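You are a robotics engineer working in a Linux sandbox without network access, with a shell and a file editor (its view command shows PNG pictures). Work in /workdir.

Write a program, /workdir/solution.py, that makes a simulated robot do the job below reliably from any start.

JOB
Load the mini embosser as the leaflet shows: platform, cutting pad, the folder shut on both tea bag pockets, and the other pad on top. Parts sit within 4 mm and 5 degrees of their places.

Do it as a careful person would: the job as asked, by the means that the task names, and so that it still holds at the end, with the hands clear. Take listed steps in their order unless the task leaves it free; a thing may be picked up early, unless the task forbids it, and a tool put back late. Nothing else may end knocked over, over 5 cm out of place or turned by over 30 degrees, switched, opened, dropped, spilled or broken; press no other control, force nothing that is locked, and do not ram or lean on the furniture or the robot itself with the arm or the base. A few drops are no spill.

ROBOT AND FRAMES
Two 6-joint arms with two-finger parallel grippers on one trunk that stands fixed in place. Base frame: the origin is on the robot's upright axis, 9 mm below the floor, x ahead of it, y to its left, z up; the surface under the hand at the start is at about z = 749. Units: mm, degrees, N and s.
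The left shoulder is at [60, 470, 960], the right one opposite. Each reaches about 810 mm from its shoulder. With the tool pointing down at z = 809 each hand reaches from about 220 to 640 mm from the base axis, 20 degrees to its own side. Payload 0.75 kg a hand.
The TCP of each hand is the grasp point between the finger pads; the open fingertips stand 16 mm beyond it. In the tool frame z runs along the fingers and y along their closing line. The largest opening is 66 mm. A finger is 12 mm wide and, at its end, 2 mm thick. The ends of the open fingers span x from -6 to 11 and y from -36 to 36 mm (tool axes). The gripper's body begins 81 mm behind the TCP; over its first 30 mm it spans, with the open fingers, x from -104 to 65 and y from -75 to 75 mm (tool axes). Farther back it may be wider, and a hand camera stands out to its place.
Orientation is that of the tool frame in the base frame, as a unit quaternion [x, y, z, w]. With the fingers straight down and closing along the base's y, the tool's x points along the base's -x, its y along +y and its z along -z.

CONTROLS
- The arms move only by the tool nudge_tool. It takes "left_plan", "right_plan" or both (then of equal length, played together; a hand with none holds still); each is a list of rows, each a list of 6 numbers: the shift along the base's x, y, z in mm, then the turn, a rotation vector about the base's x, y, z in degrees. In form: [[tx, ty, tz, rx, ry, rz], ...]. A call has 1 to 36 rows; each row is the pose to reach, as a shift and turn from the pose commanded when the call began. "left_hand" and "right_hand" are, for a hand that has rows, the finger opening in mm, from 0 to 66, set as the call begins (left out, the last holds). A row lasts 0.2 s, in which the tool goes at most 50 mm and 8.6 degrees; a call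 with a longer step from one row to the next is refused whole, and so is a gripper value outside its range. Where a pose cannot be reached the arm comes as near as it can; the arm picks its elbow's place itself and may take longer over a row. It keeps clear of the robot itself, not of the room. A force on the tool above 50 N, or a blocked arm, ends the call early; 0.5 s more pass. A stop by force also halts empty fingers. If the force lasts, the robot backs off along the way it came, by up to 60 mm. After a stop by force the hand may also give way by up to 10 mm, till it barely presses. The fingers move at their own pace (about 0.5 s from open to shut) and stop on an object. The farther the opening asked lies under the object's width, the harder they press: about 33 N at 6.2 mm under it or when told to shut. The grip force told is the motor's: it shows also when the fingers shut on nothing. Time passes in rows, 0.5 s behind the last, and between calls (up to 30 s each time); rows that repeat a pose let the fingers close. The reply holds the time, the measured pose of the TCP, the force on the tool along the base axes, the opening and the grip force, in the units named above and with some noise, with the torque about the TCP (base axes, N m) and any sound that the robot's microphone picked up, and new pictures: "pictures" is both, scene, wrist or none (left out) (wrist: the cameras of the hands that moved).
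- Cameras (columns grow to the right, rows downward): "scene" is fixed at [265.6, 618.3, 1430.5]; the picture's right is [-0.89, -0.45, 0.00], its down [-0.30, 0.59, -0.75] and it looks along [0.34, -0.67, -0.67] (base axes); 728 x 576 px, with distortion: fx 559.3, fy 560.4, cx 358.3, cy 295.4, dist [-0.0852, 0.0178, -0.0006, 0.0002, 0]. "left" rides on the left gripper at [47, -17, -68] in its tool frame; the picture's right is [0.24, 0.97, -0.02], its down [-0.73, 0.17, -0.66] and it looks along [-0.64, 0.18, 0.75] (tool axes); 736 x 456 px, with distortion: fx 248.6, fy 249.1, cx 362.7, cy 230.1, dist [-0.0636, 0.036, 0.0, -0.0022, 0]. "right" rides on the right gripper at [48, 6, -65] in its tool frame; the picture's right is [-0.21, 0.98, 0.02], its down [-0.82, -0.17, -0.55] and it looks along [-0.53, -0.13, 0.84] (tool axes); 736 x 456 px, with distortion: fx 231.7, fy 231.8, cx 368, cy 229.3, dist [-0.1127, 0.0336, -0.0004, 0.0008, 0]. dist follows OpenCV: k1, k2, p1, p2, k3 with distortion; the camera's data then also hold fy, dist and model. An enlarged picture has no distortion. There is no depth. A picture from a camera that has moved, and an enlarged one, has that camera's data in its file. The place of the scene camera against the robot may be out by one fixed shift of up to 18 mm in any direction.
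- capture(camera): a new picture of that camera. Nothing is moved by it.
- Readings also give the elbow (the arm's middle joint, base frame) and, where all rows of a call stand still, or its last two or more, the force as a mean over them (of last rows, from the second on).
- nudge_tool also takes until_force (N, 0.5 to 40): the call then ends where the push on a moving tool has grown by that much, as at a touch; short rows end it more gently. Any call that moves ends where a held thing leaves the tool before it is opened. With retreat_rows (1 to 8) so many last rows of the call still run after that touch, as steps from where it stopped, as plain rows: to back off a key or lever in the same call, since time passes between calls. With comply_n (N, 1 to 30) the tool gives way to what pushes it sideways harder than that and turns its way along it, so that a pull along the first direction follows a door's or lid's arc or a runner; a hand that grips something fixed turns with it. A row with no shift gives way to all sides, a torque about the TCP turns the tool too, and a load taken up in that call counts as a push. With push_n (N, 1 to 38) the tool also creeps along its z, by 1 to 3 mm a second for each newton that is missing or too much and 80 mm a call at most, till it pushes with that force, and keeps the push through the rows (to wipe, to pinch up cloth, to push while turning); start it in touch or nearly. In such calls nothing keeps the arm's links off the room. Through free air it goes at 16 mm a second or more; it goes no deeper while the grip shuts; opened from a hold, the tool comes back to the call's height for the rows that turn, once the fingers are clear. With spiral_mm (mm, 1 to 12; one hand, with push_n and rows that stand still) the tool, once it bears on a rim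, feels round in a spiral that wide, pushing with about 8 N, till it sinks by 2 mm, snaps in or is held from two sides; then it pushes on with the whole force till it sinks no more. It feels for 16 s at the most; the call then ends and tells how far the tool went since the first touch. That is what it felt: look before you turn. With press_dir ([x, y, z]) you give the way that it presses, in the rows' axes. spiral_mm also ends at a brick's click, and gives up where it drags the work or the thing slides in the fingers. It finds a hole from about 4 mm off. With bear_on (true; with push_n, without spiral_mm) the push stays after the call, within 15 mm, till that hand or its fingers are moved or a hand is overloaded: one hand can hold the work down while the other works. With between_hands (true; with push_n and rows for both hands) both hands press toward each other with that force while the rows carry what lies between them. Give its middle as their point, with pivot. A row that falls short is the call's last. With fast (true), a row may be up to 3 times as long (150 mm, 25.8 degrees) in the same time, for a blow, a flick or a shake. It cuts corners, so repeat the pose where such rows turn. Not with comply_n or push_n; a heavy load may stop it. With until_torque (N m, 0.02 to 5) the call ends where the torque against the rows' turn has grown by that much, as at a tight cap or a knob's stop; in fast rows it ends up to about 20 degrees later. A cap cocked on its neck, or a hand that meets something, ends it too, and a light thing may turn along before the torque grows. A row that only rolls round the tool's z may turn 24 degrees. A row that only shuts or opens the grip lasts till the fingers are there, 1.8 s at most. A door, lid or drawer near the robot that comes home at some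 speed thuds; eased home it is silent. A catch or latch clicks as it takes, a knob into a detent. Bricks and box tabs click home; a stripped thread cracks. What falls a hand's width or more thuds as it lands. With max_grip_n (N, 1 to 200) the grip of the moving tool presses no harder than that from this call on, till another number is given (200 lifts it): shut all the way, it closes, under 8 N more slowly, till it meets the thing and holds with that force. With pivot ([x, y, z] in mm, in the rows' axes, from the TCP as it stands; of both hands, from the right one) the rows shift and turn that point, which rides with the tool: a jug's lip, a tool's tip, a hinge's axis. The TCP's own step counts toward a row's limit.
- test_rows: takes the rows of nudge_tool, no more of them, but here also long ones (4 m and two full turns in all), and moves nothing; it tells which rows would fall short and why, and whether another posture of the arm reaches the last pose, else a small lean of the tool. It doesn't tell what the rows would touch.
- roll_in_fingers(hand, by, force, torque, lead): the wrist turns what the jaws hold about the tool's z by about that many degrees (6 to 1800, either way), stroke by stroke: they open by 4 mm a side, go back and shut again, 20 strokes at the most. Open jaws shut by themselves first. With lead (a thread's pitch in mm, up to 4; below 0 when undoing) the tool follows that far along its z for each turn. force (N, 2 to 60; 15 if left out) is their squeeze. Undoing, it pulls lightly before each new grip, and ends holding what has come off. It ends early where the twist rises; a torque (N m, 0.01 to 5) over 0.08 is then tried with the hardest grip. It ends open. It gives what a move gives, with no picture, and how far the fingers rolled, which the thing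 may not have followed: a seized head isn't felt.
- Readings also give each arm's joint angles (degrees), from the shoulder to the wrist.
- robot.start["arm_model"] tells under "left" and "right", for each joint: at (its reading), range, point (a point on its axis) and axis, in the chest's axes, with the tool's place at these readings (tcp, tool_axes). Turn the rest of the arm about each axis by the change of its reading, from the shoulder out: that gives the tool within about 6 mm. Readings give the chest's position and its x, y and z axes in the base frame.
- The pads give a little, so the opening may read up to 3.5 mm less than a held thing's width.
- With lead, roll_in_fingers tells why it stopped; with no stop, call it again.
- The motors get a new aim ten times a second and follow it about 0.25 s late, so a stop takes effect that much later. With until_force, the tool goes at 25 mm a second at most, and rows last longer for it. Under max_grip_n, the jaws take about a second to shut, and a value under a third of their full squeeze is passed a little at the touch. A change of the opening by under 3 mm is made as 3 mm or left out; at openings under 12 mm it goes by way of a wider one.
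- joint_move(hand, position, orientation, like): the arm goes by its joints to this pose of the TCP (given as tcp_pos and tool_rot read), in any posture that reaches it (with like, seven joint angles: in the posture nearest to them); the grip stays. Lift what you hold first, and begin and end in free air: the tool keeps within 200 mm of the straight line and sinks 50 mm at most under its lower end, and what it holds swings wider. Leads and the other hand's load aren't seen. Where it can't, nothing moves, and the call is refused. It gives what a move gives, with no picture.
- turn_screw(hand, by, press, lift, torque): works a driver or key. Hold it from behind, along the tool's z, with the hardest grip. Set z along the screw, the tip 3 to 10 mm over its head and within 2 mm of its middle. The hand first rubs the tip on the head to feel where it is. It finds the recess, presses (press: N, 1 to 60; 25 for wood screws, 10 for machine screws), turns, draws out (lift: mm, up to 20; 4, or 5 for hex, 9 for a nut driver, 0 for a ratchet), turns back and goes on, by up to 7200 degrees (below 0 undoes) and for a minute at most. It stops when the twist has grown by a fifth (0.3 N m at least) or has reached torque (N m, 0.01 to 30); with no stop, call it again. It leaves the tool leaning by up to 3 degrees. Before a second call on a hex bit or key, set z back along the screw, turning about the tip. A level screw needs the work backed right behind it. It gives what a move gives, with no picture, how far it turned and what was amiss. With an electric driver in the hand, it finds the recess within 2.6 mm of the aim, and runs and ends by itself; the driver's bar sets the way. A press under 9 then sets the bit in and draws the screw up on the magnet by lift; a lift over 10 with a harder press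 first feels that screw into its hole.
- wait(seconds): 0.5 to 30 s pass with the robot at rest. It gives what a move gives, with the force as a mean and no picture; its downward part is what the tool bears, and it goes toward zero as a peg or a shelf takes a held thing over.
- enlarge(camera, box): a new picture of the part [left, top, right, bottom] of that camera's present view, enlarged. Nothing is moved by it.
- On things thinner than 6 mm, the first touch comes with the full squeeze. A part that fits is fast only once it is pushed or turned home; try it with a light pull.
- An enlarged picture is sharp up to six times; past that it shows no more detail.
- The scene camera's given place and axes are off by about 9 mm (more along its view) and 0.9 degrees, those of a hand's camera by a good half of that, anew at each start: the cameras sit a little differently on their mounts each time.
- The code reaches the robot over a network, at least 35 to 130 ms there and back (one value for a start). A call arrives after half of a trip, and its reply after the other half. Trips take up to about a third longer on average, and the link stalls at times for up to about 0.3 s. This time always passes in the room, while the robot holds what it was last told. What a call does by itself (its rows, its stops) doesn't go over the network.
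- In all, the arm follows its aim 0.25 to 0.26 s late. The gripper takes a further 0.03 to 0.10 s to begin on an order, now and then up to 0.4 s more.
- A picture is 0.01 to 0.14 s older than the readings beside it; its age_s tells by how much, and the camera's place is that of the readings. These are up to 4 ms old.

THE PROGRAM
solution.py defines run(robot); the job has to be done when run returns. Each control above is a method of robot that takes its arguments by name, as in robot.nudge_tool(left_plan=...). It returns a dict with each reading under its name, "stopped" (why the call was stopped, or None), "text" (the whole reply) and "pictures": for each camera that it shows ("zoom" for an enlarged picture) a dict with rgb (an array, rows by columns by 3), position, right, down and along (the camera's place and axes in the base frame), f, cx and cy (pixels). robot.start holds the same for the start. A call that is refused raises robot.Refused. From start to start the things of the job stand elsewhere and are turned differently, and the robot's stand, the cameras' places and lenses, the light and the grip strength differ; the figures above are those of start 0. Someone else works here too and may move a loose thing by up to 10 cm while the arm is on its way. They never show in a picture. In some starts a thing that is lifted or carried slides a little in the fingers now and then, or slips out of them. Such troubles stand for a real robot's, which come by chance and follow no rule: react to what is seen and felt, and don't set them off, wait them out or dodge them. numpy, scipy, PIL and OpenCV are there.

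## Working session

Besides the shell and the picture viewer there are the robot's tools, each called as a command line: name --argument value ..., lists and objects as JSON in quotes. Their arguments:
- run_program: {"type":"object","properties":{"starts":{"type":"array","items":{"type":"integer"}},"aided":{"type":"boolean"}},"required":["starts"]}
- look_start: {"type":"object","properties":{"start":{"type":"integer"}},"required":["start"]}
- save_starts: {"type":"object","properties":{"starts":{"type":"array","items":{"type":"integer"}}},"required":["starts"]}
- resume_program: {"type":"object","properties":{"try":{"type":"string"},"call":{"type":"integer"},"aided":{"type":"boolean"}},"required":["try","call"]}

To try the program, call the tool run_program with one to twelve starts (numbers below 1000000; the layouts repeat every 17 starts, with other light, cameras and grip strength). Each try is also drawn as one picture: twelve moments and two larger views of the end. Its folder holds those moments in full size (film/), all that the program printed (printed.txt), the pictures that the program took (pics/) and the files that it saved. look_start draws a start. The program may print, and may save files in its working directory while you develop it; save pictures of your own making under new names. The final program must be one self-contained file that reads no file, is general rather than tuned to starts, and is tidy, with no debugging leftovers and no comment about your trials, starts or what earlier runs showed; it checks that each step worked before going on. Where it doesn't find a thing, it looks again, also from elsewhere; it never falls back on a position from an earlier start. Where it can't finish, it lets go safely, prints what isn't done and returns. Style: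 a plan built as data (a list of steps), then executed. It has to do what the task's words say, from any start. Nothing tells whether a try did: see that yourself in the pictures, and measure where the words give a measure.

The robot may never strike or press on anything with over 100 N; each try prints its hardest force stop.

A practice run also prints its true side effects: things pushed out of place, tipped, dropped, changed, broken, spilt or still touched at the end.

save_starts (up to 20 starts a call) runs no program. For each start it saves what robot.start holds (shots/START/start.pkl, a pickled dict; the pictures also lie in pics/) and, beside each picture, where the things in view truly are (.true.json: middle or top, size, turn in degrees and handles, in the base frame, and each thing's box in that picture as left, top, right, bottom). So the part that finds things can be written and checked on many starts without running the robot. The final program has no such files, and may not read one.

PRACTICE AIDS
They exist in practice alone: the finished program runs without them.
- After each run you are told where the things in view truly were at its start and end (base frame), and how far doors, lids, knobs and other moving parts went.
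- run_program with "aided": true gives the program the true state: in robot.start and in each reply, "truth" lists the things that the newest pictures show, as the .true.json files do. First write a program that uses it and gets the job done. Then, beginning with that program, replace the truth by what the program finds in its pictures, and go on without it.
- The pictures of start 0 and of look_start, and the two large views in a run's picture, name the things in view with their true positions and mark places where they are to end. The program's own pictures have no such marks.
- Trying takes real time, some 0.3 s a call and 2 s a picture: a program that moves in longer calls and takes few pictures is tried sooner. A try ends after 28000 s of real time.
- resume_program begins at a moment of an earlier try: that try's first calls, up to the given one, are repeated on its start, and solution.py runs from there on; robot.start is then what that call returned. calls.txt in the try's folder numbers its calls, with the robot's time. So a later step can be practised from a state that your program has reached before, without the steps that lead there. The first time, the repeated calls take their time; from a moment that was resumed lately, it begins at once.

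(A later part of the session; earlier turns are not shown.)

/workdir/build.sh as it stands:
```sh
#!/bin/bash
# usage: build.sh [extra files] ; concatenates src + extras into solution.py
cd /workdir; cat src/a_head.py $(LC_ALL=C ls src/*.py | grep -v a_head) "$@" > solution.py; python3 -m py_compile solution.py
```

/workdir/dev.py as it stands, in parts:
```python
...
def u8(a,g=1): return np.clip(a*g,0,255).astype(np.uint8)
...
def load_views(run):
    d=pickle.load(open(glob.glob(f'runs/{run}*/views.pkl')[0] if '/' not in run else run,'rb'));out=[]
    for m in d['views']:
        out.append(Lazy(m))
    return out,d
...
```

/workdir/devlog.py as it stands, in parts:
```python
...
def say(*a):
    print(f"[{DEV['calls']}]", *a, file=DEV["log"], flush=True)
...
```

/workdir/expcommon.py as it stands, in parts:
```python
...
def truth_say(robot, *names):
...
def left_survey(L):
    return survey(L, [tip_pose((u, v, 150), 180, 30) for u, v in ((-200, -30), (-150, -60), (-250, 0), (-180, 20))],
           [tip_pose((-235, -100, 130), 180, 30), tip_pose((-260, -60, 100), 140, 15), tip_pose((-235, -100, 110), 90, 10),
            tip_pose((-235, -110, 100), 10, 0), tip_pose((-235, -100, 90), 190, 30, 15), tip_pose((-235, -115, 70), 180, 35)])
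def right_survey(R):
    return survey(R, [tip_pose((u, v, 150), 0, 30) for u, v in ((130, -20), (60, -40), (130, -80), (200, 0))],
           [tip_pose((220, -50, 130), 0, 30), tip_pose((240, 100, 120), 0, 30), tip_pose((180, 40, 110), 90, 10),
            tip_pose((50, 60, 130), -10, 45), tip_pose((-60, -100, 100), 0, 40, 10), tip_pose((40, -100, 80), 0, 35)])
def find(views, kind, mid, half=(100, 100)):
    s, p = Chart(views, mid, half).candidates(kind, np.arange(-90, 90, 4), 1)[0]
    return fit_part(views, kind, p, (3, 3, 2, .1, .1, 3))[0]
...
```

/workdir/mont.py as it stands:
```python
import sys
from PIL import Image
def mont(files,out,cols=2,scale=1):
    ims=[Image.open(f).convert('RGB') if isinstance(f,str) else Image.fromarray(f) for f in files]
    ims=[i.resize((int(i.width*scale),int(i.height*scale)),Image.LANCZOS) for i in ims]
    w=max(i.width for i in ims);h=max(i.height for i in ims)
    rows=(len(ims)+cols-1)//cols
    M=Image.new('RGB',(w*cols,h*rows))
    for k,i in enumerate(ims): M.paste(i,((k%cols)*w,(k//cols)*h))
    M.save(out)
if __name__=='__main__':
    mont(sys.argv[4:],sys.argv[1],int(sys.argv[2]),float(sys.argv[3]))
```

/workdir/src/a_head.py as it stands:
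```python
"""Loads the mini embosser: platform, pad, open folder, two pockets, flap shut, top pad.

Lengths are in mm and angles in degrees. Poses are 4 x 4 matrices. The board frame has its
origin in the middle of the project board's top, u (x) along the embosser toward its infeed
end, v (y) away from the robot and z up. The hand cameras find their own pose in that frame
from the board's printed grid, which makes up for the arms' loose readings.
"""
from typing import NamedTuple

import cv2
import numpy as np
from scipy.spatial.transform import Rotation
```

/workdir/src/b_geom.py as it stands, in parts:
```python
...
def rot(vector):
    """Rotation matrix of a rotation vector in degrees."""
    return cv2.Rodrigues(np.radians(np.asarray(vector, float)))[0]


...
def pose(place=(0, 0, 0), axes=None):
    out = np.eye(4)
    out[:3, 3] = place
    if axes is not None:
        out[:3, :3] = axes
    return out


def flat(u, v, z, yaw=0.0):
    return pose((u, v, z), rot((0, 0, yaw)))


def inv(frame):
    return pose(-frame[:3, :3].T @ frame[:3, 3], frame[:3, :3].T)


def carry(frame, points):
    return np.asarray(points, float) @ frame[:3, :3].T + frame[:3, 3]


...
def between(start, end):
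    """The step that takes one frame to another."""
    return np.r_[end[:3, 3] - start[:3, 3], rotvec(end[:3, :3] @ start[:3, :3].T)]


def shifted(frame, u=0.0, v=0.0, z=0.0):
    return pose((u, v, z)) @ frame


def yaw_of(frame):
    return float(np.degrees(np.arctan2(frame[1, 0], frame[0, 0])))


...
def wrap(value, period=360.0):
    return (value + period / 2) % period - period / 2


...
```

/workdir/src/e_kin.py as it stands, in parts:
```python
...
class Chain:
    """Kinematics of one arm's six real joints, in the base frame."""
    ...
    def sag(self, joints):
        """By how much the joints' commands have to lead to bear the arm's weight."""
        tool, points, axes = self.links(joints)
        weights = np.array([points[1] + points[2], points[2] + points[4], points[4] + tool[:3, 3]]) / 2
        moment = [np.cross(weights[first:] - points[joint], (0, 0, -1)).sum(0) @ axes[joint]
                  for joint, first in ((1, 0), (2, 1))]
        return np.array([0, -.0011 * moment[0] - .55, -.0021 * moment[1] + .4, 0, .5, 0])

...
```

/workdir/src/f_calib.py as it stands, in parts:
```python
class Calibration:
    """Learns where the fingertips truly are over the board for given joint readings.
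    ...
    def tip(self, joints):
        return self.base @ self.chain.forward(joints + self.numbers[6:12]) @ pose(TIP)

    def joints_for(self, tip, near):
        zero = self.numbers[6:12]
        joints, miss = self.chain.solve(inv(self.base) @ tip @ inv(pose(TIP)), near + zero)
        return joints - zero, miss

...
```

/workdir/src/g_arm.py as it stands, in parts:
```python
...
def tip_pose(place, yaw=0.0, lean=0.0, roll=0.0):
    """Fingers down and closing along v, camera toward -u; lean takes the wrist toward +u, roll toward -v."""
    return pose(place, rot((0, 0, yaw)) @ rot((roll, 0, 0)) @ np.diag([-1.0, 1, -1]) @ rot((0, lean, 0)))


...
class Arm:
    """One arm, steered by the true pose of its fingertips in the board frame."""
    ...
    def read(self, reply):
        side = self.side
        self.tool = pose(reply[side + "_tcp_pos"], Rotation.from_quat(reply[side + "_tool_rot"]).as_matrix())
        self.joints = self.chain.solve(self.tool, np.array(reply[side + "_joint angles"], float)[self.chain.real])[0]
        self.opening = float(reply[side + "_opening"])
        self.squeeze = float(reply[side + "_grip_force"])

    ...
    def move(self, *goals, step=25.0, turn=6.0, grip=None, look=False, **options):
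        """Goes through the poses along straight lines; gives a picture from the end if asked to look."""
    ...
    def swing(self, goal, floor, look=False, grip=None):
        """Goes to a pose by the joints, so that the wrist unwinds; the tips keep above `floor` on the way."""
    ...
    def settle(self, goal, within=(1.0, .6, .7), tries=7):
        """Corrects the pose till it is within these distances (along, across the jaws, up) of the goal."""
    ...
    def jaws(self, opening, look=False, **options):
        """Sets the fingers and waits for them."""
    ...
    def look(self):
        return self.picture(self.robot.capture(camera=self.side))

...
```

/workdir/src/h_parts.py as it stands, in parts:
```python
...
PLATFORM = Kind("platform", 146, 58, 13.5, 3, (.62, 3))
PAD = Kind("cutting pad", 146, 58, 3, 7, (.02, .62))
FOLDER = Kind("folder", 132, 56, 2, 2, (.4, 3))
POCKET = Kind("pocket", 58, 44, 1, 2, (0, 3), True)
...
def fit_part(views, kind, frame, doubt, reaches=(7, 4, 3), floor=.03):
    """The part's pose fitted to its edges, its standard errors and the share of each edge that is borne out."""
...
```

View /workdir/my/a.png

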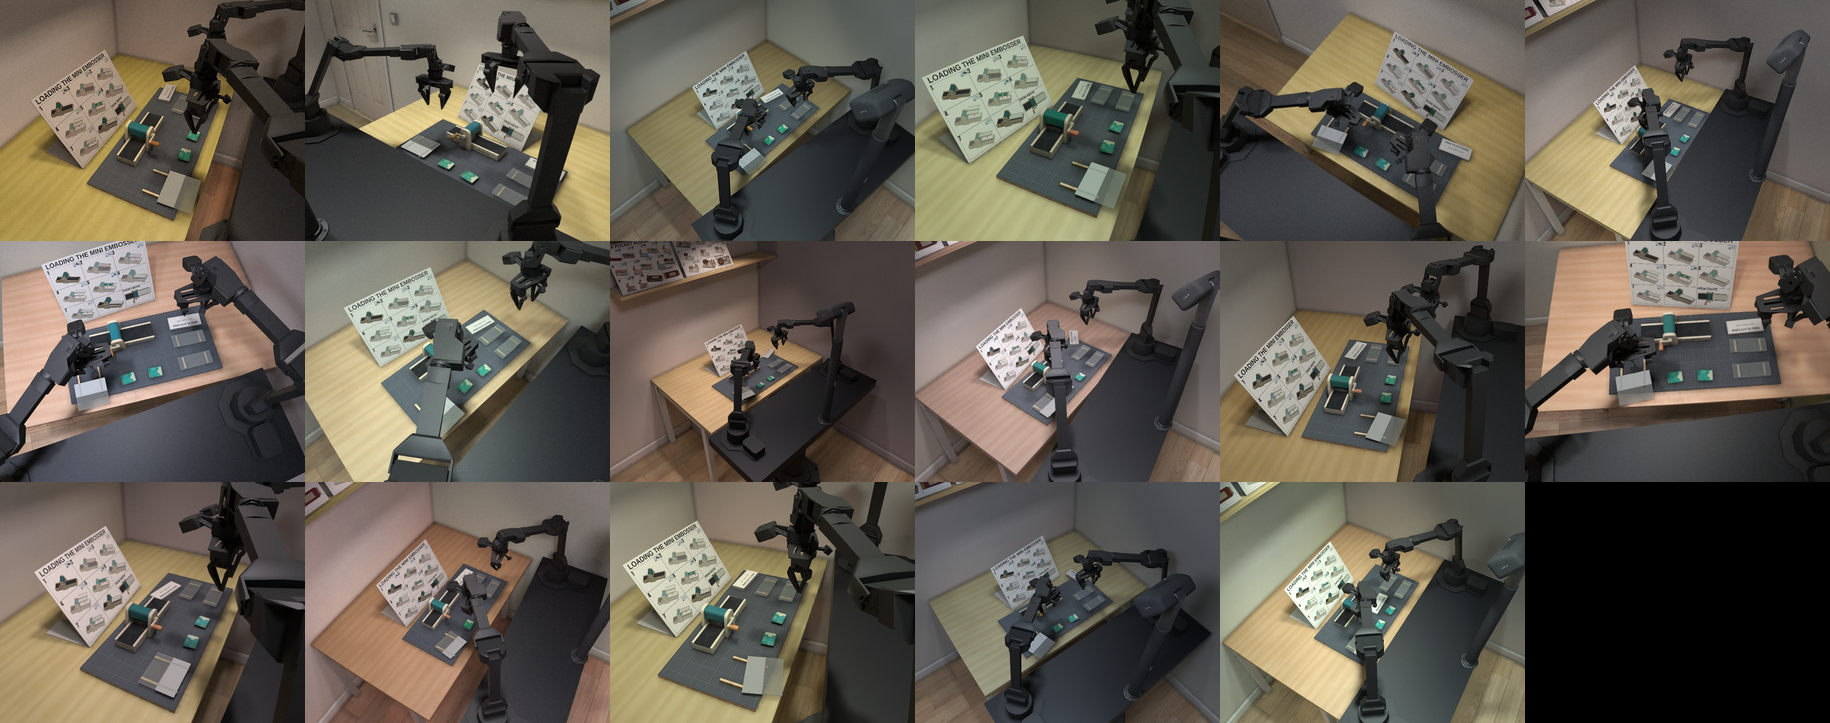

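```bash
cd /workdir && cat >> dev.py <<'EOF'
def fake_arm(s,side):
    class Rb: pass
    rb=Rb();rb.start=pickle.load(open(f'shots/{s}/start.pkl','rb'));T={}
    for c in('scene','left','right'):
        for t in json.load(open(f'shots/{s}/pics/000_{c}.true.json'))['things']: T[t['name']]=t
    b=T['grey project board'];R=Arm(rb,side);R.model.board=flat(*b['centre'],b['yaw']);R.T=T
    return R
EOF
python3 - <<'EOF'
exec(open('dev.py').read())
for s in(10,0):
  R=fake_arm(s,'right');seed=np.array([26,65,46,64,58,82.])
  print(R.chain.limits.T)
  for p,yaw,roll in(((40,75,39),0,0),((15,75,44),0,0),((25,75,44),0,0),((-16,75,49),0,0),((-6,75,49),0,0),((-6,75,49),0,4),((-6,75,49),-4,0),((45,105,75),0,0),((45,105,90),0,0),((45,105,135),0,0),((70,125,40),0,0),((70,125,40),-10,0),((70,125,40),-20,0)):
    o=[]
    for l in(40,46,52,58):
        q,m=R.model.joints_for(tip_pose(p,yaw,l,roll),seed);o.append('%.1f/%.0f%s'%(q[1],q[2],'!' if m>.1 else ''))
    print(p,yaw,roll,o,R.chain.sag(q)[1].round(1))
EOF
```

```text
[[-175. -104.    2. -175. -105. -175.]
 [ 175.   70.  178.  175.  126.  175.]]
(40, 75, 39) 0 0 ['79.0/12', '73.0/27', '72.2/32', '72.7/35'] -1.9
(15, 75, 44) 0 0 ['74.4/20!', '87.2/-2!', '78.2/19', '76.7/26'] -1.9
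(25, 75, 44) 0 0 ['73.9/21!', '78.6/15', '74.7/26', '74.5/30'] -1.9
(-16, 75, 49) 0 0 ['74.8/19!', '77.4/16!', '79.1/16!', '80.9/16!'] -1.9
(-6, 75, 49) 0 0 ['74.6/19!', '77.2/17!', '79.2/16!', '89.7/-2!'] -1.9
(-6, 75, 49) 0 4 ['73.8/21!', '86.4/-2!', '77.5/20', '76.6/25'] -1.9
(-6, 75, 49) -4 0 ['73.2/22!', '86.2/-2!', '75.0/24', '73.7/31'] -1.9
(45, 105, 75) 0 0 ['72.9/18!', '75.1/16!', '76.7/16!', '78.5/16!'] -1.9
(45, 105, 90) 0 0 ['71.2/18!', '73.6/16!', '75.3/16!', '77.1/16!'] -1.9
(45, 105, 135) 0 0 ['66.2/20!', '68.3/19!', '70.9/17!', '72.9/16!'] -1.9
(70, 125, 40) 0 0 ['76.9/16!', '78.3/16!', '79.9/16!', '81.6/16!'] -1.9
(70, 125, 40) -10 0 ['74.7/21!', '77.1/19!', '82.4/11!', '77.7/24'] -1.9
(70, 125, 40) -20 0 ['71.1/28', '67.5/38', '66.2/44', '66.2/48'] -1.9
[[-175. -104.    2. -175. -105. -175.]
 [ 175.   70.  178.  175.  126.  175.]]
(40, 75, 39) 0 0 ['60.0/48', '59.8/52', '60.3/55', '61.5/56'] -1.8
(15, 75, 44) 0 0 ['62.9/42', '62.1/46', '62.2/50', '63.1/52'] -1.8
(25, 75, 44) 0 0 ['61.4/45', '60.9/49', '61.2/52', '62.1/54'] -1.8
(-16, 75, 49) 0 0 ['68.9/29', '66.5/37', '65.7/41', '66.0/45'] -1.9
(-6, 75, 49) 0 0 ['66.4/34', '64.7/40', '64.3/44', '64.8/47'] -1.9
(-6, 75, 49) 0 4 ['62.3/42', '61.6/46', '61.8/49', '62.8/51'] -1.9
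(-6, 75, 49) -4 0 ['62.8/41', '61.4/47', '61.1/51', '61.6/54'] -1.8
(45, 105, 75) 0 0 ['67.9/26', '65.4/34', '64.7/38', '65.0/41'] -1.9
(45, 105, 90) 0 0 ['67.4/24', '64.3/33', '63.4/38', '63.5/42'] -1.9
(45, 105, 135) 0 0 ['68.4/13!', '62.7/28', '60.4/35', '59.8/40'] -1.9
(70, 125, 40) 0 0 ['71.4/25!', '76.2/19', '74.2/26', '74.5/29'] -1.9
(70, 125, 40) -10 0 ['64.3/40', '63.1/45', '62.9/49', '63.5/52'] -1.9
(70, 125, 40) -20 0 ['58.1/52', '57.0/58', '56.8/62', '57.4/64'] -1.8
```

```bash
cd /workdir
cat > exp6.py <<'EOF'
def level(P, z, period=180): return flat(P[0, 3], P[1, 3], z, wrap(yaw_of(P), period))
def body(robot):
    L, R = Arm(robot, 'left'), Arm(robot, 'right')
    lv = left_survey(L)
    L.swing(tip_pose((-350, -60, 200), 150, 10), 150)
    vs = right_survey(R)
    def take(kind, P, du, depth, lean, to, op=66):
        g = P @ tip_pose((du, 0, -depth), 0, lean)
        R.move(shifted(R.tip, z=max(0, 80 - R.tip[2, 3])), shifted(g, z=70), grip=op)
        v = R.move(shifted(g, z=depth + 35), look=True)
        P = level(find([v], kind, P[:3, 3]), P[2, 3]); g = P @ tip_pose((du, 0, -depth), 0, lean)
        R.move(shifted(g, z=depth + 9), step=8); R.settle(shifted(g, z=depth + 9), (2, 1, 2))
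        R.move(g, step=5); R.settle(g, (2, 1, .7), tries=5); a = R.tip
        r = robot.nudge_tool(right_plan=[[0] * 6], right_hand=to); R.read(r)
        say(kind.name, P[:3, 3], 'open', R.opening, R.squeeze, 'tip', between(g, R.tip), 'jump', between(a, R.tip))
        R.move(shifted(g, z=60), look=True)
        return tip_pose((du, 0, -depth), 0, lean)
    def put(kind, T, G, drop, op=66):
        g = T @ G
        R.move(shifted(g, 10, 0, 26), look=True)
        R.move(shifted(g, z=drop + 8), step=8); R.settle(shifted(g, z=drop + 8), (2, .7, 2)); R.look()
        R.move(shifted(g, z=drop), step=5); R.settle(shifted(g, z=drop), tries=4); R.look(); a = R.tip
        truth_say(robot, kind.name)
        r = robot.nudge_tool(right_plan=[[0] * 6], right_hand=op); R.read(r)
        say('put', between(g, a), 'jump', between(a, R.tip), R.opening)
        R.move(shifted(g, z=35), step=10, look=True)
        truth_say(robot, kind.name)
    P = level(find(vs, PLATFORM, (230, 100, 13.5), (150, 60)), 13.5)
    put(PLATFORM, flat(15, 75, 42), take(PLATFORM, P, 15, 4, 42, 50), 1)
    P = level(find(vs, PAD, (220, 3, 13), (100, 50)), 13)
    put(PAD, flat(15, 75, 45), take(PAD, P, 0, 3.5, 42, 57.3), 4)
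    # folder
    F = level(find(lv, FOLDER, (-235, -115, 14)), 14)
    T = {t['name']: t for t in robot.start['truth']}
    if abs(wrap(T['mini embossing folder']['yaw'] - T['grey project board']['yaw'])) > 90: F = F @ flat(0, 0, 0, 180)
    du = -10
    def finger(y, z, roll, lean=20):
        Rr = rot((-roll, 0, 0))
        return F @ pose(np.array([du, y, z]) - Rr @ (0, 33, 0), Rr @ tip_pose((0, 0, 0), 180, lean)[:3, :3])
    L.swing(finger(92, 60, 20), 120, look=True)
    L.move(finger(92, 12, 20)); L.settle(finger(92, 12, 20), (3, 2, 2)); L.look()
    L.move(finger(92, -9, 20), step=8); L.settle(finger(92, -9, 20), (3, 2, 1))
    L.move(finger(82, -9, 20), step=4)
    pinch = F @ tip_pose((du, 30.5, 38), 180, 20)
    L.move(finger(82, 0, 20), finger(80.5, 12, 18), finger(75, 25, 10), pinch, step=6, look=True); L.settle(pinch, (2, 2, 2))
    truth_say(robot, 'folder')
    L.jaws(30); L.jaws(0, True); say(L.opening, L.squeeze)
    truth_say(robot, 'folder')
    L.move(F @ tip_pose((du, 20, 70), 180, 20), F @ tip_pose((du, 0, 115), 180, 20), step=10, look=True)
    truth_say(robot, 'folder')
    H = flat(-110, -100, 130)
    L.swing(tip_pose((-235, -110, 130), 180, 20), 130)
    L.move(H @ tip_pose((du, 0, 0), 180, 20), look=True); L.settle(H @ tip_pose((du, 0, 0), 180, 20), (2, 2, 2))
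    truth_say(robot, 'folder')
    H = L.tip @ inv(tip_pose((du, 0, 0), 180, 20))
    g = H @ tip_pose((28, 0, 0), 0, 50)
    R.move(shifted(R.tip, 20, 0, 70), shifted(g, 70, 0, 30), grip=40, look=True)
    R.move(g, step=15); R.settle(g, (1.5, 1, 1.5)); R.look(); say('handover', between(g, R.tip))
    R.jaws(0); L.jaws(40); say(R.opening, R.squeeze, between(g, R.tip))
    L.move(shifted(L.tip, -25, 0, 45), shifted(L.tip, -150, 0, 60), look=True); R.look()
    truth_say(robot, 'folder')
    S = flat(15, 75, 47)
    def hinge(y, z, x=0): return S @ tip_pose((28 + x, y + 2, z + 37), 0, 50)
    R.move(hinge(-170, 45, 15), hinge(-60, 42, 8), look=True)
    truth_say(robot, 'folder', 'pad')
    R.move(hinge(5, 41, 4), hinge(20, 30, 3), hinge(27, 9, 2), step=8, look=True)
    truth_say(robot, 'folder', 'pad')
    R.move(hinge(27.5, 2.5), step=4); R.settle(hinge(27.5, 2.5), tries=4); R.look()
    truth_say(robot, 'folder', 'pad')
    R.jaws(16, True)
    truth_say(robot, 'folder')
    def arc(phi, r): return S @ tip_pose(np.array([28, 27.5 - 8, 1]) + rot((phi, 0, 0)) @ (0, r, -3), 0, 50)
    R.move(arc(80, 44), arc(65, 46), arc(50, 46), step=5, look=True)
    truth_say(robot, 'folder')
    R.move(arc(35, 46), arc(20, 48), step=5, look=True)
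    truth_say(robot, 'folder')
    R.move(arc(14, 56), arc(12, 64), step=5, look=True)
    truth_say(robot, 'folder', 'pad')
    R.move(shifted(R.tip, 0, 0, 30), S @ tip_pose((10, 10, 45), 0, 45), grip=66, look=True)
    for u0, u in ((-75, -16.4), (40, 46.4)):
        P = level(find(vs, POCKET, (u0, -110, 11), (60, 60)), 11)
        put(POCKET, flat(u, 75, 48), take(POCKET, P, 0, 2.5, 42, 43.5, 54), 5, 52)
EOF
./build.sh devlog.py expcommon.py exp6.py
```

```text
(no output)
```

run_program --starts '[3]' --aided true

```text
start 3: the program ran to its end; ended at 195 s after 105 calls; force stops 0; side effects: none; picture: runs/013_start3/film.png
truly, at the start (base frame, mm): mini platform middle [568.0, -313.0, 755.0], turned 99.0 degrees; mini cutting pad middle [479.0, -321.0, 760.0], turned -88.0 degrees; mini embossing folder middle [339.0, 125.0, 761.0], turned 92.0 degrees; small tea bag pocket middle [349.0, -33.0, 759.0], turned -82.0 degrees; small tea bag pocket middle [356.0, -147.0, 759.0], turned -90.0 degrees; mini cutting pad middle [376.0, -327.0, 760.0], turned -86.0 degrees; mini folder flap middle [282.0, 123.0, 761.0], turned to 180.0 degrees (shut 0.0, open 180.0); mini crank middle [512.0, -6.0, 814.0], turned to -0.0 degrees (shut 0.0, open 360.0); grey project board middle [463.0, -101.0, 748.0], turned -87.0 degrees; mini embosser middle [535.0, -34.0, 797.0], turned -87.0 degrees; mini roller middle [533.0, -12.0, 767.0], turned to -0.0 degrees (shut 0.0, open 360.0)
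truly, at the end (base frame, mm): mini platform middle [540.0, -111.0, 785.0], turned 93.0 degrees; mini cutting pad middle [539.0, -111.0, 793.0], turned -87.0 degrees; mini embossing folder middle [341.0, 126.0, 761.0], turned 94.0 degrees; small tea bag pocket middle [345.0, -19.0, 759.0], turned -69.0 degrees; small tea bag pocket middle [356.0, -147.0, 759.0], turned -90.0 degrees; mini cutting pad middle [376.0, -327.0, 760.0], turned -86.0 degrees; mini embosser middle [535.0, -34.0, 797.0], turned -87.0 degrees; mini roller middle [533.0, -12.0, 767.0], turned to -0.1 degrees (shut 0.0, open 360.0); grey project board middle [463.0, -101.0, 748.0], turned -87.0 degrees; mini crank middle [512.0, -6.0, 814.0], turned to -0.1 degrees (shut 0.0, open 360.0); mini folder flap middle [285.0, 122.0, 761.0], turned to 180.0 degrees (shut 0.0, open 180.0); leaflet middle [771.0, 13.0, 869.0], turned -101.0 degrees
truly, parts that move: mini folder flap turns from 0 (shut) to 180 (open) degrees: 180 at the start, 180 to 180 on the way, 180 at the end; mini crank turns from 0 (shut) to 360 (open) degrees: -0 at the start, -0.1 to -0 on the way, -0.1 at the end; mini roller turns from 0 (shut) to 360 (open) degrees: -0 at the start, -0.1 to -0 on the way, -0.1 at the end
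ev_run
    try: body(Logged(robot))
         ~~~~^^^^^^^^^^^^^^^
  File "solution.py", line 1054, in body
    R.move(arc(14, 56), arc(12, 64), step=5, look=True)
    ~~~~~~^^^^^^^^^^^^^^^^^^^^^^^^^^^^^^^^^^^^^^^^^^^^^
  File "solution.py", line 668, in move
    raise Trouble(f"the {self.side} arm cannot reach {np.round(via[:3, 3])}")
<run_path>.Trouble: the right arm cannot reach [ 43. 158.  58.]
```

```bash
cd /workdir && tail -n +17 runs/013_start3/dev.txt | grep -v "220. -99"
```

```text
[26] platform [218.12  92.85  13.5 ] open 57.3 32.6 tip [ 0.6   0.57  0.36 -0.01 -0.   -0.03] jump [ 0.09 -0.21  0.   -0.    0.    0.  ]
[37]    T mini platform [14. 76. 37.] -180.0 0 
[38] put [ 0.39  0.72  2.03 -0.03 -0.13 -0.2 ] jump [-0.09  0.17 -1.4   0.05 -0.    0.15] 65.9
[40]    T mini platform [14. 76. 37.] -180.0 0 
[46] cutting pad [220.53   3.19  13.  ] open 57.8 3.1 tip [ 0.03  1.28 -0.12  0.2  -0.12 -0.17] jump [ 0.03  0.88 -0.11  0.2  -0.1  -0.16]
[53]    T mini cutting pad [14. 75. 46.] 0.0 0 
[54] put [-0.13  0.16  4.4  -0.01  0.01  0.02] jump [-0.24 -0.42 -1.38 -0.14  0.08 -0.11] 65.9
[56]    T mini cutting pad [14. 75. 45.] 0.0 0 
[72]    T mini embossing folder [-233. -110.   13.] -179.0 0 
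[72]    T mini folder flap [-232. -166.   13.]   180.0
[74] 0.0 25.8
[75]    T mini embossing folder [-233. -110.   13.] -179.0 0 
[75]    T mini folder flap [-232. -166.   13.]   180.0
[77]    T mini embossing folder [-233. -110.   13.] -179.0 0 
[77]    T mini folder flap [-232. -166.   13.]   180.0
[82]    T mini embossing folder [-233. -110.   13.] -179.0 0 
[82]    T mini folder flap [-232. -166.   13.]   180.0
[86] handover [-0.1   0.04  0.08 -0.05  0.23 -0.03]
[88] 0.0 26.3 [ 0.79 -0.52 -0.13  0.09  0.16  0.08]
[91]    T mini embossing folder [-233. -110.   13.] -179.0 0 
[91]    T mini folder flap [-232. -166.   13.]   180.0
[93]    T mini cutting pad [14. 75. 45.] 0.0 0 
[93]    T mini embossing folder [-233. -110.   13.] -179.0 0 
[93]    T mini cutting pad [221. -99.  12.] 1.0 0 
[93]    T mini folder flap [-232. -166.   13.]   180.0
[95]    T mini cutting pad [14. 75. 45.] 0.0 0 
[95]    T mini embossing folder [-233. -110.   13.] -179.0 0 
[95]    T mini cutting pad [221. -99.  12.] 1.0 0 
[95]    T mini folder flap [-232. -166.   13.]   180.0
[99]    T mini cutting pad [14. 75. 45.] 0.0 0 
[99]    T mini embossing folder [-233. -110.   13.] -179.0 0 
[99]    T mini cutting pad [221. -99.  12.] 1.0 0 
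[99]    T mini folder flap [-232. -166.   13.]   180.0
[101]    T mini embossing folder [-233. -110.   13.] -179.0 0 
[101]    T mini folder flap [-232. -166.   13.]   180.0
[103]    T mini embossing folder [-233. -110.   13.] -179.0 0 
[103]    T mini folder flap [-232. -166.   13.]   180.0
[105]    T mini embossing folder [-233. -110.   13.] -179.0 0 
[105]    T mini folder flap [-232. -166.   13.]   180.0
[105] Traceback (most recent call last):
  File "solution.py", line 934, in dev_run
    try: body(Logged(robot))
         ~~~~^^^^^^^^^^^^^^^
  File "solution.py", line 1054, in body
    R.move(arc(14, 56), arc(12, 64), step=5, look=True)
    ~~~~~~^^^^^^^^^^^^^^^^^^^^^^^^^^^^^^^^^^^^^^^^^^^^^
  File "solution.py", line 668, in move
    raise Trouble(f"the {self.side} arm cannot reach {np.round(via[:3, 3])}")
<run_path>.Trouble: the right arm cannot reach [ 43. 158.  58.]

[105] cpu 7.482833618
```

```bash
cd /workdir && python3 - <<'EOF'
exec(open('dev.py').read())
a,d=load_views('013_start3');D={v.call:v for v in a};print(list(D))
g=lambda v:u8(255*(v.rgb/255)**.8)
mont([g(D[i]()) for i in [c for c in D if c>=28][:12]],'my/a.png',3,.85)
for c,n,r in d['replies']:
    if (56<=c<=72) and 'left_tcp_pos' in r:
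        print(c,r['left_tcp_pos'],[(t['centre'],t.get('now')) for t in r['truth'] if 'fold' in t['name']], D[c].m['tip'][:3,3] if c in D else '')
EOF
```

```text
[1, 2, 3, 4, 5, 7, 8, 10, 11, 12, 13, 15, 16, 17, 19, 27, 28, 30, 36, 39, 42, 47, 48, 50, 52, 55, 58, 60, 70, 74, 76, 80, 83, 86, 89, 90, 92, 94, 98, 100, 102, 104]
57 [313.7, 146.4, 887.6] [([339.0, 125.0, 761.0], None), ([282.0, 123.0, 761.0], 180.0)] 
58 [275.3, 101.7, 850.6] [([339.0, 125.0, 761.0], None), ([282.0, 123.0, 761.0], 180.0)] [-223.5  -170.15   87.25]
59 [273.1, 101.2, 801.0] [([339.0, 125.0, 761.0], None), ([282.0, 123.0, 761.0], 180.0)] 
61 [272.8, 100.8, 790.4] [([339.0, 125.0, 761.0], None), ([282.0, 123.0, 761.0], 180.0)] 
62 [272.8, 100.8, 790.4] [([339.0, 125.0, 761.0], None), ([282.0, 123.0, 761.0], 180.0)] 
63 [272.8, 100.8, 789.5] [([339.0, 125.0, 761.0], None), ([282.0, 123.0, 761.0], 180.0)] 
64 [272.8, 100.9, 789.5] [([339.0, 125.0, 761.0], None), ([282.0, 123.0, 761.0], 180.0)] 
65 [272.8, 100.9, 789.5] [([339.0, 125.0, 761.0], None), ([282.0, 123.0, 761.0], 180.0)] 
66 [272.8, 100.9, 789.5] [([339.0, 125.0, 761.0], None), ([282.0, 123.0, 761.0], 180.0)] 
67 [272.8, 100.9, 789.5] [([339.0, 125.0, 761.0], None), ([282.0, 123.0, 761.0], 180.0)] 
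68 [272.9, 100.9, 789.3] [([339.0, 125.0, 761.0], None), ([282.0, 123.0, 761.0], 180.0)] 
69 [282.5, 100.6, 786.9] [([341.0, 126.0, 762.0], None), ([285.0, 122.0, 761.0], 180.0)] 
70 [311.2, 101.7, 823.9] [([341.0, 126.0, 761.0], None), ([285.0, 122.0, 761.0], 180.0)] [-220.89 -139.66   60.51]
71 [308.2, 105.0, 816.2] [([341.0, 126.0, 761.0], None), ([285.0, 122.0, 761.0], 180.0)] 
```

View /workdir/my/a.png

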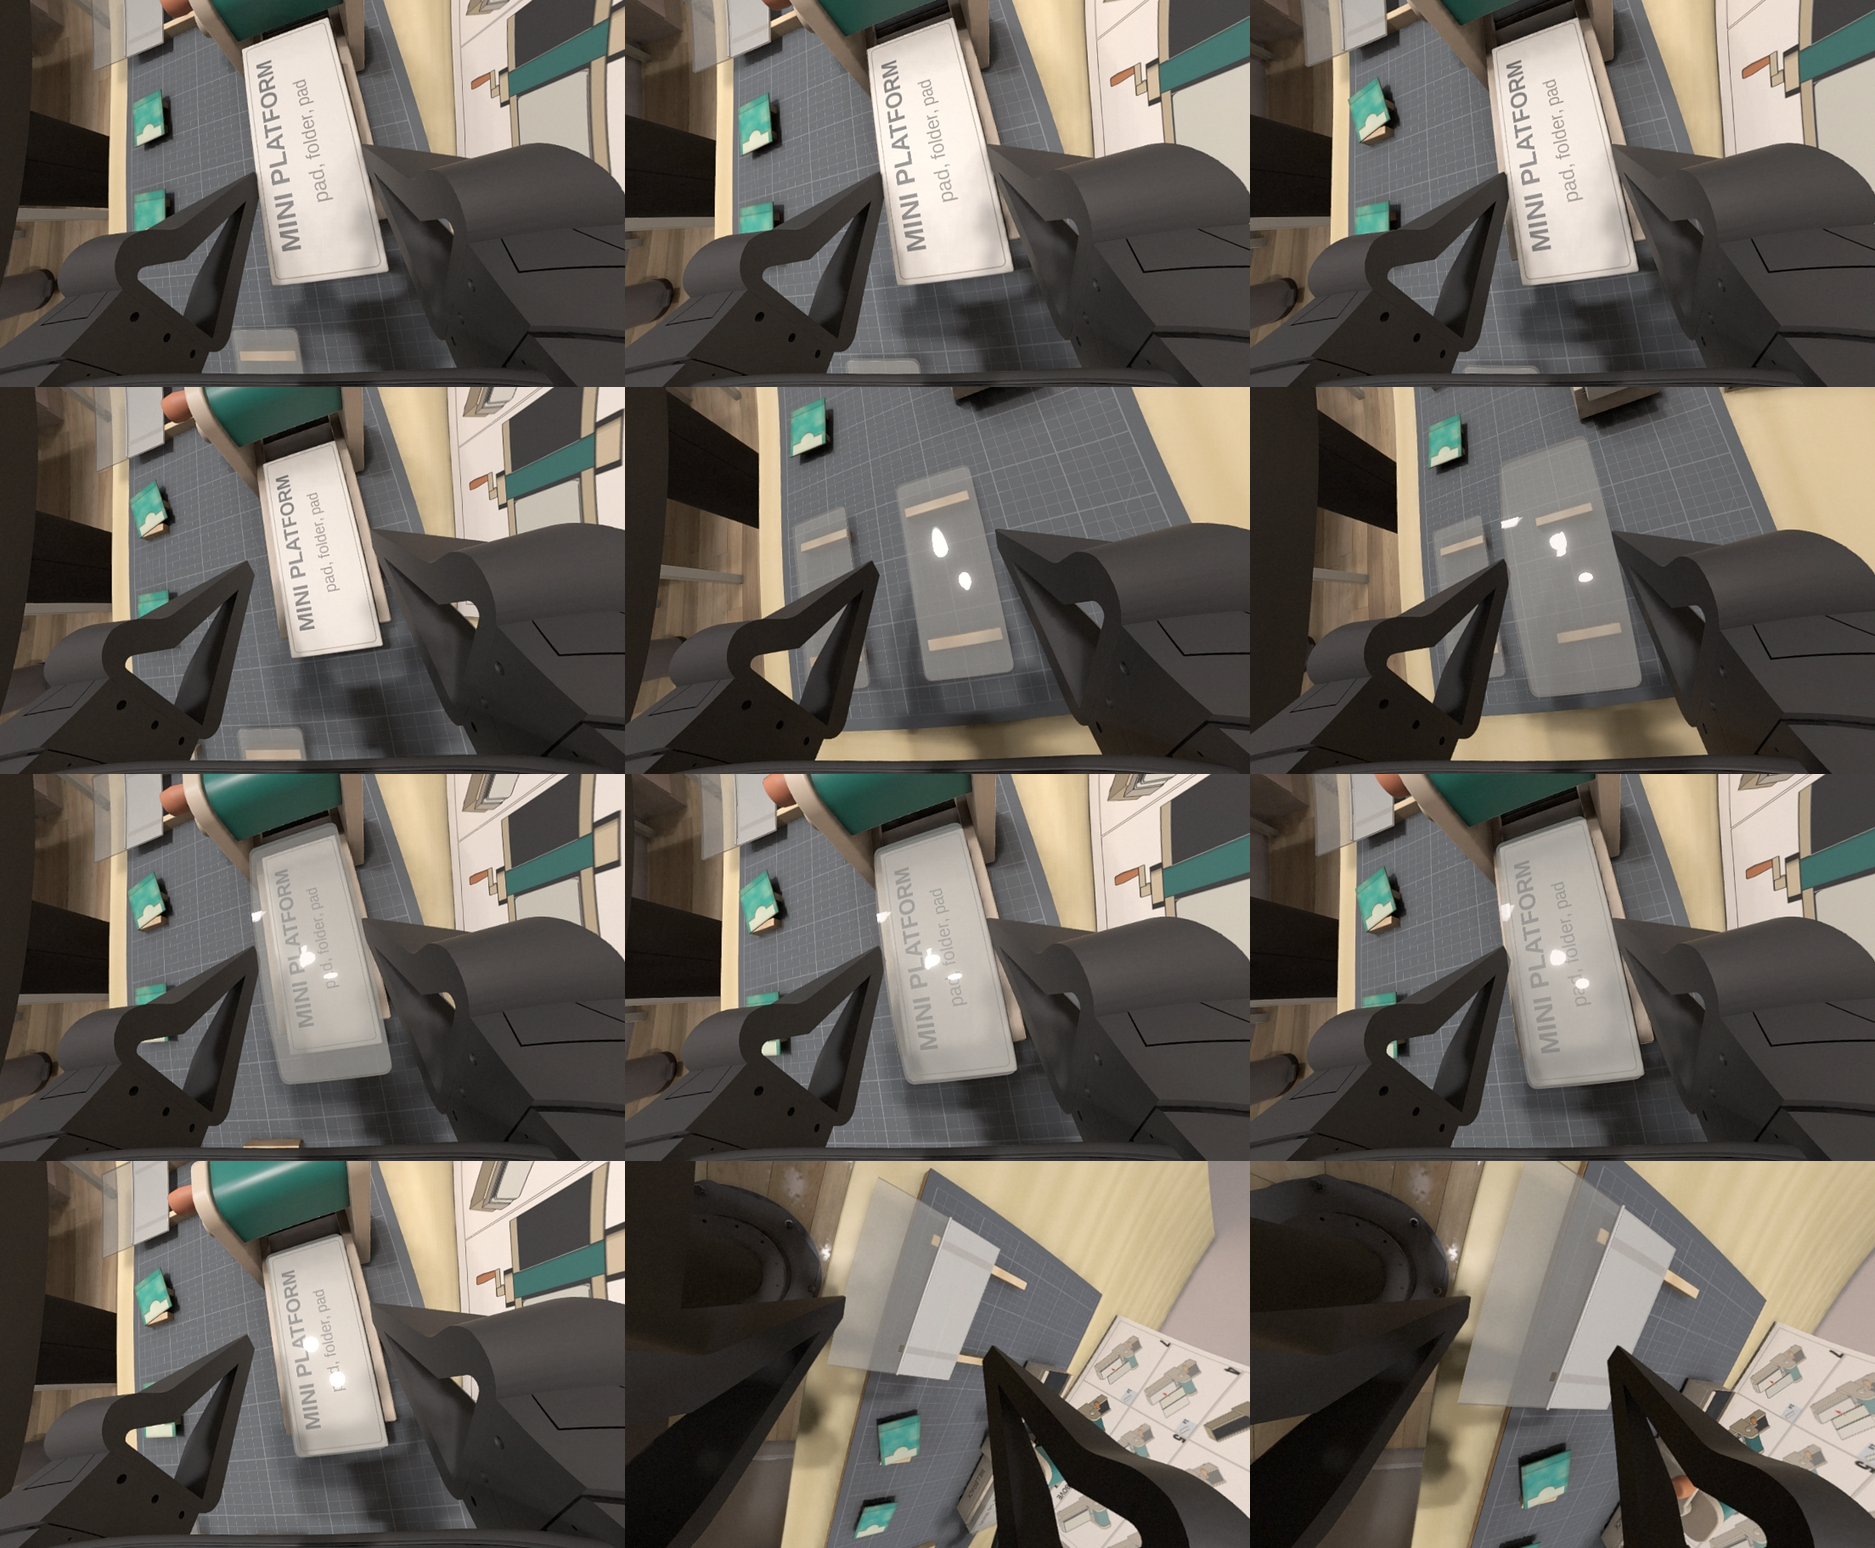

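```bash
cd /workdir
python3 - <<'EOF'
s=open('exp6.py').read()
s=s.replace("""    du = -10
""","""    du = -10
    need = 292 - carry(inv(L.model.base) @ F, (du, 85, 0))[0]
    if need > 0:
        g = F @ tip_pose((0, 0, -2), 180, 0)
        L.swing(shifted(g, z=60), 120, look=True, grip=30)
        L.move(shifted(g, z=10)); L.move(g, step=4); say('press', between(g, L.tip))
        L.move(shifted(g, v=need), step=5); say('dragged', need, between(g, L.tip))
        v = L.move(shifted(g, v=need, z=20), shifted(F @ tip_pose((0, 20, 60), 180, 20), v=need), grip=66, look=True)
        F = fit_part([v], FOLDER, shifted(F, v=need), (5, 5, .1, .1, .1, 4), (15, 7, 3))[0]; say(F[:3, 3], yaw_of(F))
        truth_say(robot, 'folder')
""")
s=s.replace("L.swing(finger(92, 60, 20), 120, look=True)","L.swing(finger(92, 60, 20), 70 if need > 0 else 120, look=True)")
s=s.replace("flat(15, 75, 42)","flat(15, 75, 43.7)").replace("flat(15, 75, 45)","flat(15, 75, 46.7)").replace("flat(15, 75, 47)","flat(15, 75, 48.7)").replace("flat(u, 75, 48)","flat(u, 75, 49.7)").replace("57.3), 4)","57.3), 3)")
s=s.replace("def arc(phi, r): return S @ tip_pose(np.array([28, 27.5 - 8, 1]) + rot((phi, 0, 0)) @ (0, r, -3), 0, 50)","def arc(phi, r): return S @ tip_pose(np.array([28, 27.5 - 8, 1]) + rot((phi, 0, 0)) @ (0, r, -3), (phi - 80) / 4, 50)")
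s=s.replace("    R.jaws(16, True)\n","    checkpoint('laid', L, R)\n    R.jaws(16, True)\n")
open('exp6.py','w').write(s)
s=open('devlog.py').read()
s+='''
def checkpoint(name, *arms):
    out = []
    for a in arms:
        d = {k: v for k, v in vars(a).items() if k not in ("robot", "chain", "model")}
        out.append((d, vars(a.chain), {k: v for k, v in vars(a.model).items() if k != "chain"}))
    pickle.dump(out, open(name + ".ckpt", "wb")); say("checkpoint", name)
def restore(robot, path):
    arms = []
    for d, c, m in pickle.load(open(path, "rb")):
        a = Arm.__new__(Arm); vars(a).update(d); a.robot = robot
        a.chain = Chain.__new__(Chain); vars(a.chain).update(c)
        a.model = Calibration.__new__(Calibration); vars(a.model).update(m); a.model.chain = a.chain
        arms.append(a)
    return arms
'''
open('devlog.py','w').write(s)
EOF
./build.sh devlog.py expcommon.py exp6.py
```

```text
(no output)
```

run_program --starts '[3]' --aided true

```text
start 3: the program ran to its end; ended at 266 s after 161 calls; force stops 0; side effects: none; picture: runs/014_start3/film.png
truly, at the start (base frame, mm): mini platform middle [568.0, -313.0, 755.0], turned 99.0 degrees; mini cutting pad middle [479.0, -321.0, 760.0], turned -88.0 degrees; mini embossing folder middle [339.0, 125.0, 761.0], turned 92.0 degrees; small tea bag pocket middle [349.0, -33.0, 759.0], turned -82.0 degrees; small tea bag pocket middle [356.0, -147.0, 759.0], turned -90.0 degrees; mini cutting pad middle [376.0, -327.0, 760.0], turned -86.0 degrees; mini folder flap middle [282.0, 123.0, 761.0], turned to 180.0 degrees (shut 0.0, open 180.0); mini crank middle [512.0, -6.0, 814.0], turned to -0.0 degrees (shut 0.0, open 360.0); grey project board middle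 [463.0, -101.0, 748.0], turned -87.0 degrees; mini embosser middle [535.0, -34.0, 797.0], turned -87.0 degrees; mini roller middle [533.0, -12.0, 767.0], turned to -0.0 degrees (shut 0.0, open 360.0)
truly, at the end (base frame, mm): mini platform middle [539.0, -112.0, 785.0], turned 93.0 degrees; mini cutting pad middle [540.0, -112.0, 793.0], turned -87.0 degrees; mini embossing folder middle [347.0, 123.0, 761.0], turned 92.0 degrees; small tea bag pocket middle [350.0, -32.0, 759.0], turned -83.0 degrees; small tea bag pocket middle [540.0, -142.0, 795.0], turned -86.0 degrees; grey project board middle [464.0, -101.0, 748.0], turned -87.0 degrees; mini embosser middle [535.0, -35.0, 797.0], turned -87.0 degrees; mini crank middle [512.0, -7.0, 814.0], turned to -0.1 degrees (shut 0.0, open 360.0); mini roller middle [534.0, -12.0, 767.0], turned to -0.1 degrees (shut 0.0, open 360.0); mini folder flap middle [290.0, 121.0, 761.0], turned to 180.0 degrees (shut 0.0, open 180.0); leaflet middle [771.0, 13.0, 869.0], turned -101.0 degrees
truly, parts that move: mini folder flap turns from 0 (shut) to 180 (open) degrees: 180 at the start, 180 to 180 on the way, 180 at the end; mini crank turns from 0 (shut) to 360 (open) degrees: -0 at the start, -0.1 to -0 on the way, -0.1 at the end; mini roller turns from 0 (shut) to 360 (open) degrees: -0 at the start, -0.1 to -0 on the way, -0.1 at the end
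```

```bash
cd /workdir && tail -n +17 runs/014_start3/dev.txt | grep -v "22.\. -99"
```

```text
[27] platform [218.14  92.71  13.5 ] open 57.3 32.6 tip [-0.55 -0.07 -0.13  0.01 -0.23  0.31] jump [-0.21 -0.19 -0.1   0.    0.    0.  ]
[38]    T mini platform [15. 74. 37.] -180.0 0 
[39] put [ 0.16 -0.31  0.1  -0.11 -0.25 -0.  ] jump [-0.78  1.23  2.31  0.23  0.08 -0.09] 65.9
[41]    T mini platform [15. 75. 37.] -180.0 0 
[46] cutting pad [220.53   3.14  13.  ] open 57.8 2.5 tip [-0.39  0.5  -0.78  0.12 -0.18 -0.08] jump [-0.29 -0.26 -0.46  0.2   0.12 -0.15]
[58]    T mini cutting pad [15. 75. 46.] 0.0 0 
[59] put [ 0.6   0.69  2.32 -0.04  0.1  -0.49] jump [-0.44 -0.73 -0.1  -0.02  0.07  0.18] 65.9
[61]    T mini cutting pad [15. 75. 45.] 0.0 0 
[65] press [-0.63 -0.06  1.07  0.16  0.01  0.05]
[66] dragged 42.136559730722524 [ 1.73 41.95  1.11 -0.03 -0.21  0.02]
[67] [-229.63  -69.49   14.  ] 175.36326513773307
[68]    T mini embossing folder [-231. -105.   13.] 178.0 0 
[68]    T mini folder flap [-233. -162.   13.]   180.0
[84]    T mini embossing folder [-230. -104.   13.] 179.0 0 
[84]    T mini folder flap [-231. -161.   13.]   180.0
[86] 0.0 25.7
[87]    T mini embossing folder [-230. -104.   13.] 179.0 0 
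[87]    T mini folder flap [-231. -161.   13.]   180.0
[89]    T mini embossing folder [-230. -104.   13.] 179.0 0 
[89]    T mini folder flap [-231. -161.   13.]   180.0
[95]    T mini embossing folder [-230. -104.   13.] 179.0 0 
[95]    T mini folder flap [-231. -161.   13.]   180.0
[99] handover [ 0.4   0.22  0.08 -0.2   0.03 -0.22]
[101] 0.0 26.2 [ 0.51 -0.09 -0.34 -0.03 -0.08 -0.04]
[104]    T mini embossing folder [-230. -104.   13.] 179.0 0 
[104]    T mini folder flap [-231. -161.   13.]   180.0
[106]    T mini cutting pad [15. 76. 45.] 0.0 0 
[106]    T mini embossing folder [-230. -104.   13.] 179.0 0 
[106]    T mini folder flap [-231. -161.   13.]   180.0
[108]    T mini cutting pad [15. 76. 45.] 0.0 0 
[108]    T mini embossing folder [-230. -104.   13.] 179.0 0 
[108]    T mini folder flap [-231. -161.   13.]   180.0
[113]    T mini cutting pad [15. 76. 45.] 0.0 0 
[113]    T mini embossing folder [-230. -104.   13.] 179.0 0 
[113]    T mini folder flap [-231. -161.   13.]   180.0
[113] checkpoint laid
[115]    T mini embossing folder [-230. -104.   13.] 179.0 0 
[115]    T mini folder flap [-231. -161.   13.]   180.0
[117]    T mini embossing folder [-230. -104.   13.] 179.0 0 
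[117]    T mini folder flap [-231. -161.   13.]   180.0
[119]    T mini embossing folder [-230. -104.   13.] 179.0 0 
[119]    T mini folder flap [-231. -161.   13.]   180.0
[121]    T mini cutting pad [15. 76. 45.] 0.0 0 
[121]    T mini embossing folder [-230. -104.   13.] 179.0 0 
[121]    T mini folder flap [-231. -161.   13.]   180.0
[129] pocket [ -74.97 -109.86   11.  ] open 41.2 1.2 tip [-0.46  0.97 -0.76  0.05 -0.07 -0.57] jump [-0.61  1.17 -0.27  0.27 -0.04 -0.44]
[138]    T small tea bag pocket [ -75. -109.   11.] 4.0 0 
[139] put [-0.84 -0.2   5.15 -0.05  0.27  0.09] jump [ 0.11  0.02 -0.1   0.08 -0.07 -0.03] 52.3
[141]    T small tea bag pocket [ -75. -109.   11.] 4.0 0 
[141]    T small tea bag pocket [  25. -105.   11.] -15.0 0 
[147] pocket [  23.85 -106.05   11.  ] open 43.5 0.7 tip [ 1.49 -1.69 -0.87 -0.46 -0.4  -0.12] jump [ 0.01 -0.82 -0.23 -0.26 -0.08  0.01]
[158]    T small tea bag pocket [ -75. -109.   11.] 4.0 0 
[158]    T small tea bag pocket [45. 75. 56.] 1.0 0 
[159] put [ 0.52 -0.14  3.77  0.03 -0.25 -0.05] jump [ 0.05 -0.7  -1.23 -0.27 -0.29 -0.08] 52.5
[161]    T small tea bag pocket [ -75. -109.   11.] 4.0 0 
[161]    T small tea bag pocket [45. 75. 47.] 1.0 0 
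[161] cpu 10.381402323
```

```bash
cd /workdir && python3 - <<'EOF'
exec(open('dev.py').read())
a,d=load_views('014_start3');D={v.call:v for v in a};print(list(D))
g=lambda v:cv2.resize(u8(255*(v.rgb/255)**.6)[60:340,240:500],None,fx=1.5,fy=1.5,interpolation=cv2.INTER_CUBIC)
mont([g(D[i]()) for i in (130,148,157,160)],'my/a.png',4,1)
for c,n,r in d['replies']:
    if (123<=c<=133 or 145<c<151) and 'left_tcp_pos' in r:
        print(c,r['t'],r['right_tcp_pos'],r['right_opening'],r['right_grip_force'],[(t['centre'],t.get('tilt')) for t in r['truth'] if 'pock' in t['name']])
EOF
```

```text
[1, 2, 3, 4, 5, 7, 8, 10, 11, 12, 13, 15, 16, 17, 19, 28, 29, 31, 37, 40, 43, 47, 48, 53, 57, 60, 63, 67, 69, 72, 82, 86, 88, 92, 96, 99, 102, 103, 105, 107, 112, 114, 116, 118, 120, 122, 124, 130, 131, 133, 137, 140, 143, 148, 149, 151, 157, 160]
123 219.7 [356.9, -47.2, 841.7] 53.8 0.0 [([350.0, -33.0, 759.0], 0), ([359.0, -131.0, 759.0], 0)]
124 221.5 [356.5, -47.4, 808.7] 53.8 0.0 [([350.0, -33.0, 759.0], 0), ([359.0, -131.0, 759.0], 0)]
125 223.7 [360.4, -46.1, 785.0] 53.8 0.0 [([350.0, -33.0, 759.0], 0), ([359.0, -131.0, 759.0], 0)]
126 224.7 [358.0, -46.4, 783.3] 53.8 0.0 [([350.0, -33.0, 759.0], 0), ([359.0, -131.0, 759.0], 0)]
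127 226.0 [357.6, -48.0, 770.8] 53.8 0.0 [([350.0, -33.0, 759.0], 0), ([359.0, -131.0, 759.0], 0)]
128 227.0 [358.5, -47.3, 770.7] 53.8 0.0 [([350.0, -33.0, 759.0], 0), ([359.0, -131.0, 759.0], 0)]
129 228.1 [359.5, -46.7, 770.4] 41.2 1.2 [([349.0, -32.0, 762.0], 1), ([359.0, -131.0, 759.0], 0)]
130 230.1 [359.3, -46.8, 831.4] 44.1 0.1 [([350.0, -32.0, 759.0], 0), ([359.0, -131.0, 759.0], 0)]
131 233.1 [544.1, -106.0, 840.3] 44.1 0.0 [([350.0, -32.0, 759.0], 0), ([359.0, -131.0, 759.0], 0)]
132 234.6 [542.9, -97.1, 823.8] 44.1 0.1 [([350.0, -32.0, 759.0], 0), ([359.0, -131.0, 759.0], 0)]
146 250.9 [364.2, -148.6, 769.6] 52.3 0.0 [([350.0, -32.0, 759.0], 0), ([359.0, -131.0, 759.0], 0)]
147 251.7 [363.4, -148.6, 769.4] 43.5 0.7 [([350.0, -32.0, 759.0], 0), ([358.0, -131.0, 760.0], 0)]
148 253.7 [365.9, -145.8, 831.6] 43.5 0.8 [([350.0, -32.0, 759.0], 0), ([361.0, -128.0, 822.0], 1)]
149 256.7 [546.3, -169.2, 838.4] 43.5 0.4 [([350.0, -32.0, 759.0], 0), ([541.0, -151.0, 827.0], 0)]
150 258.2 [546.8, -158.7, 825.3] 43.5 0.8 [([350.0, -32.0, 759.0], 0), ([541.0, -141.0, 814.0], 0)]
```

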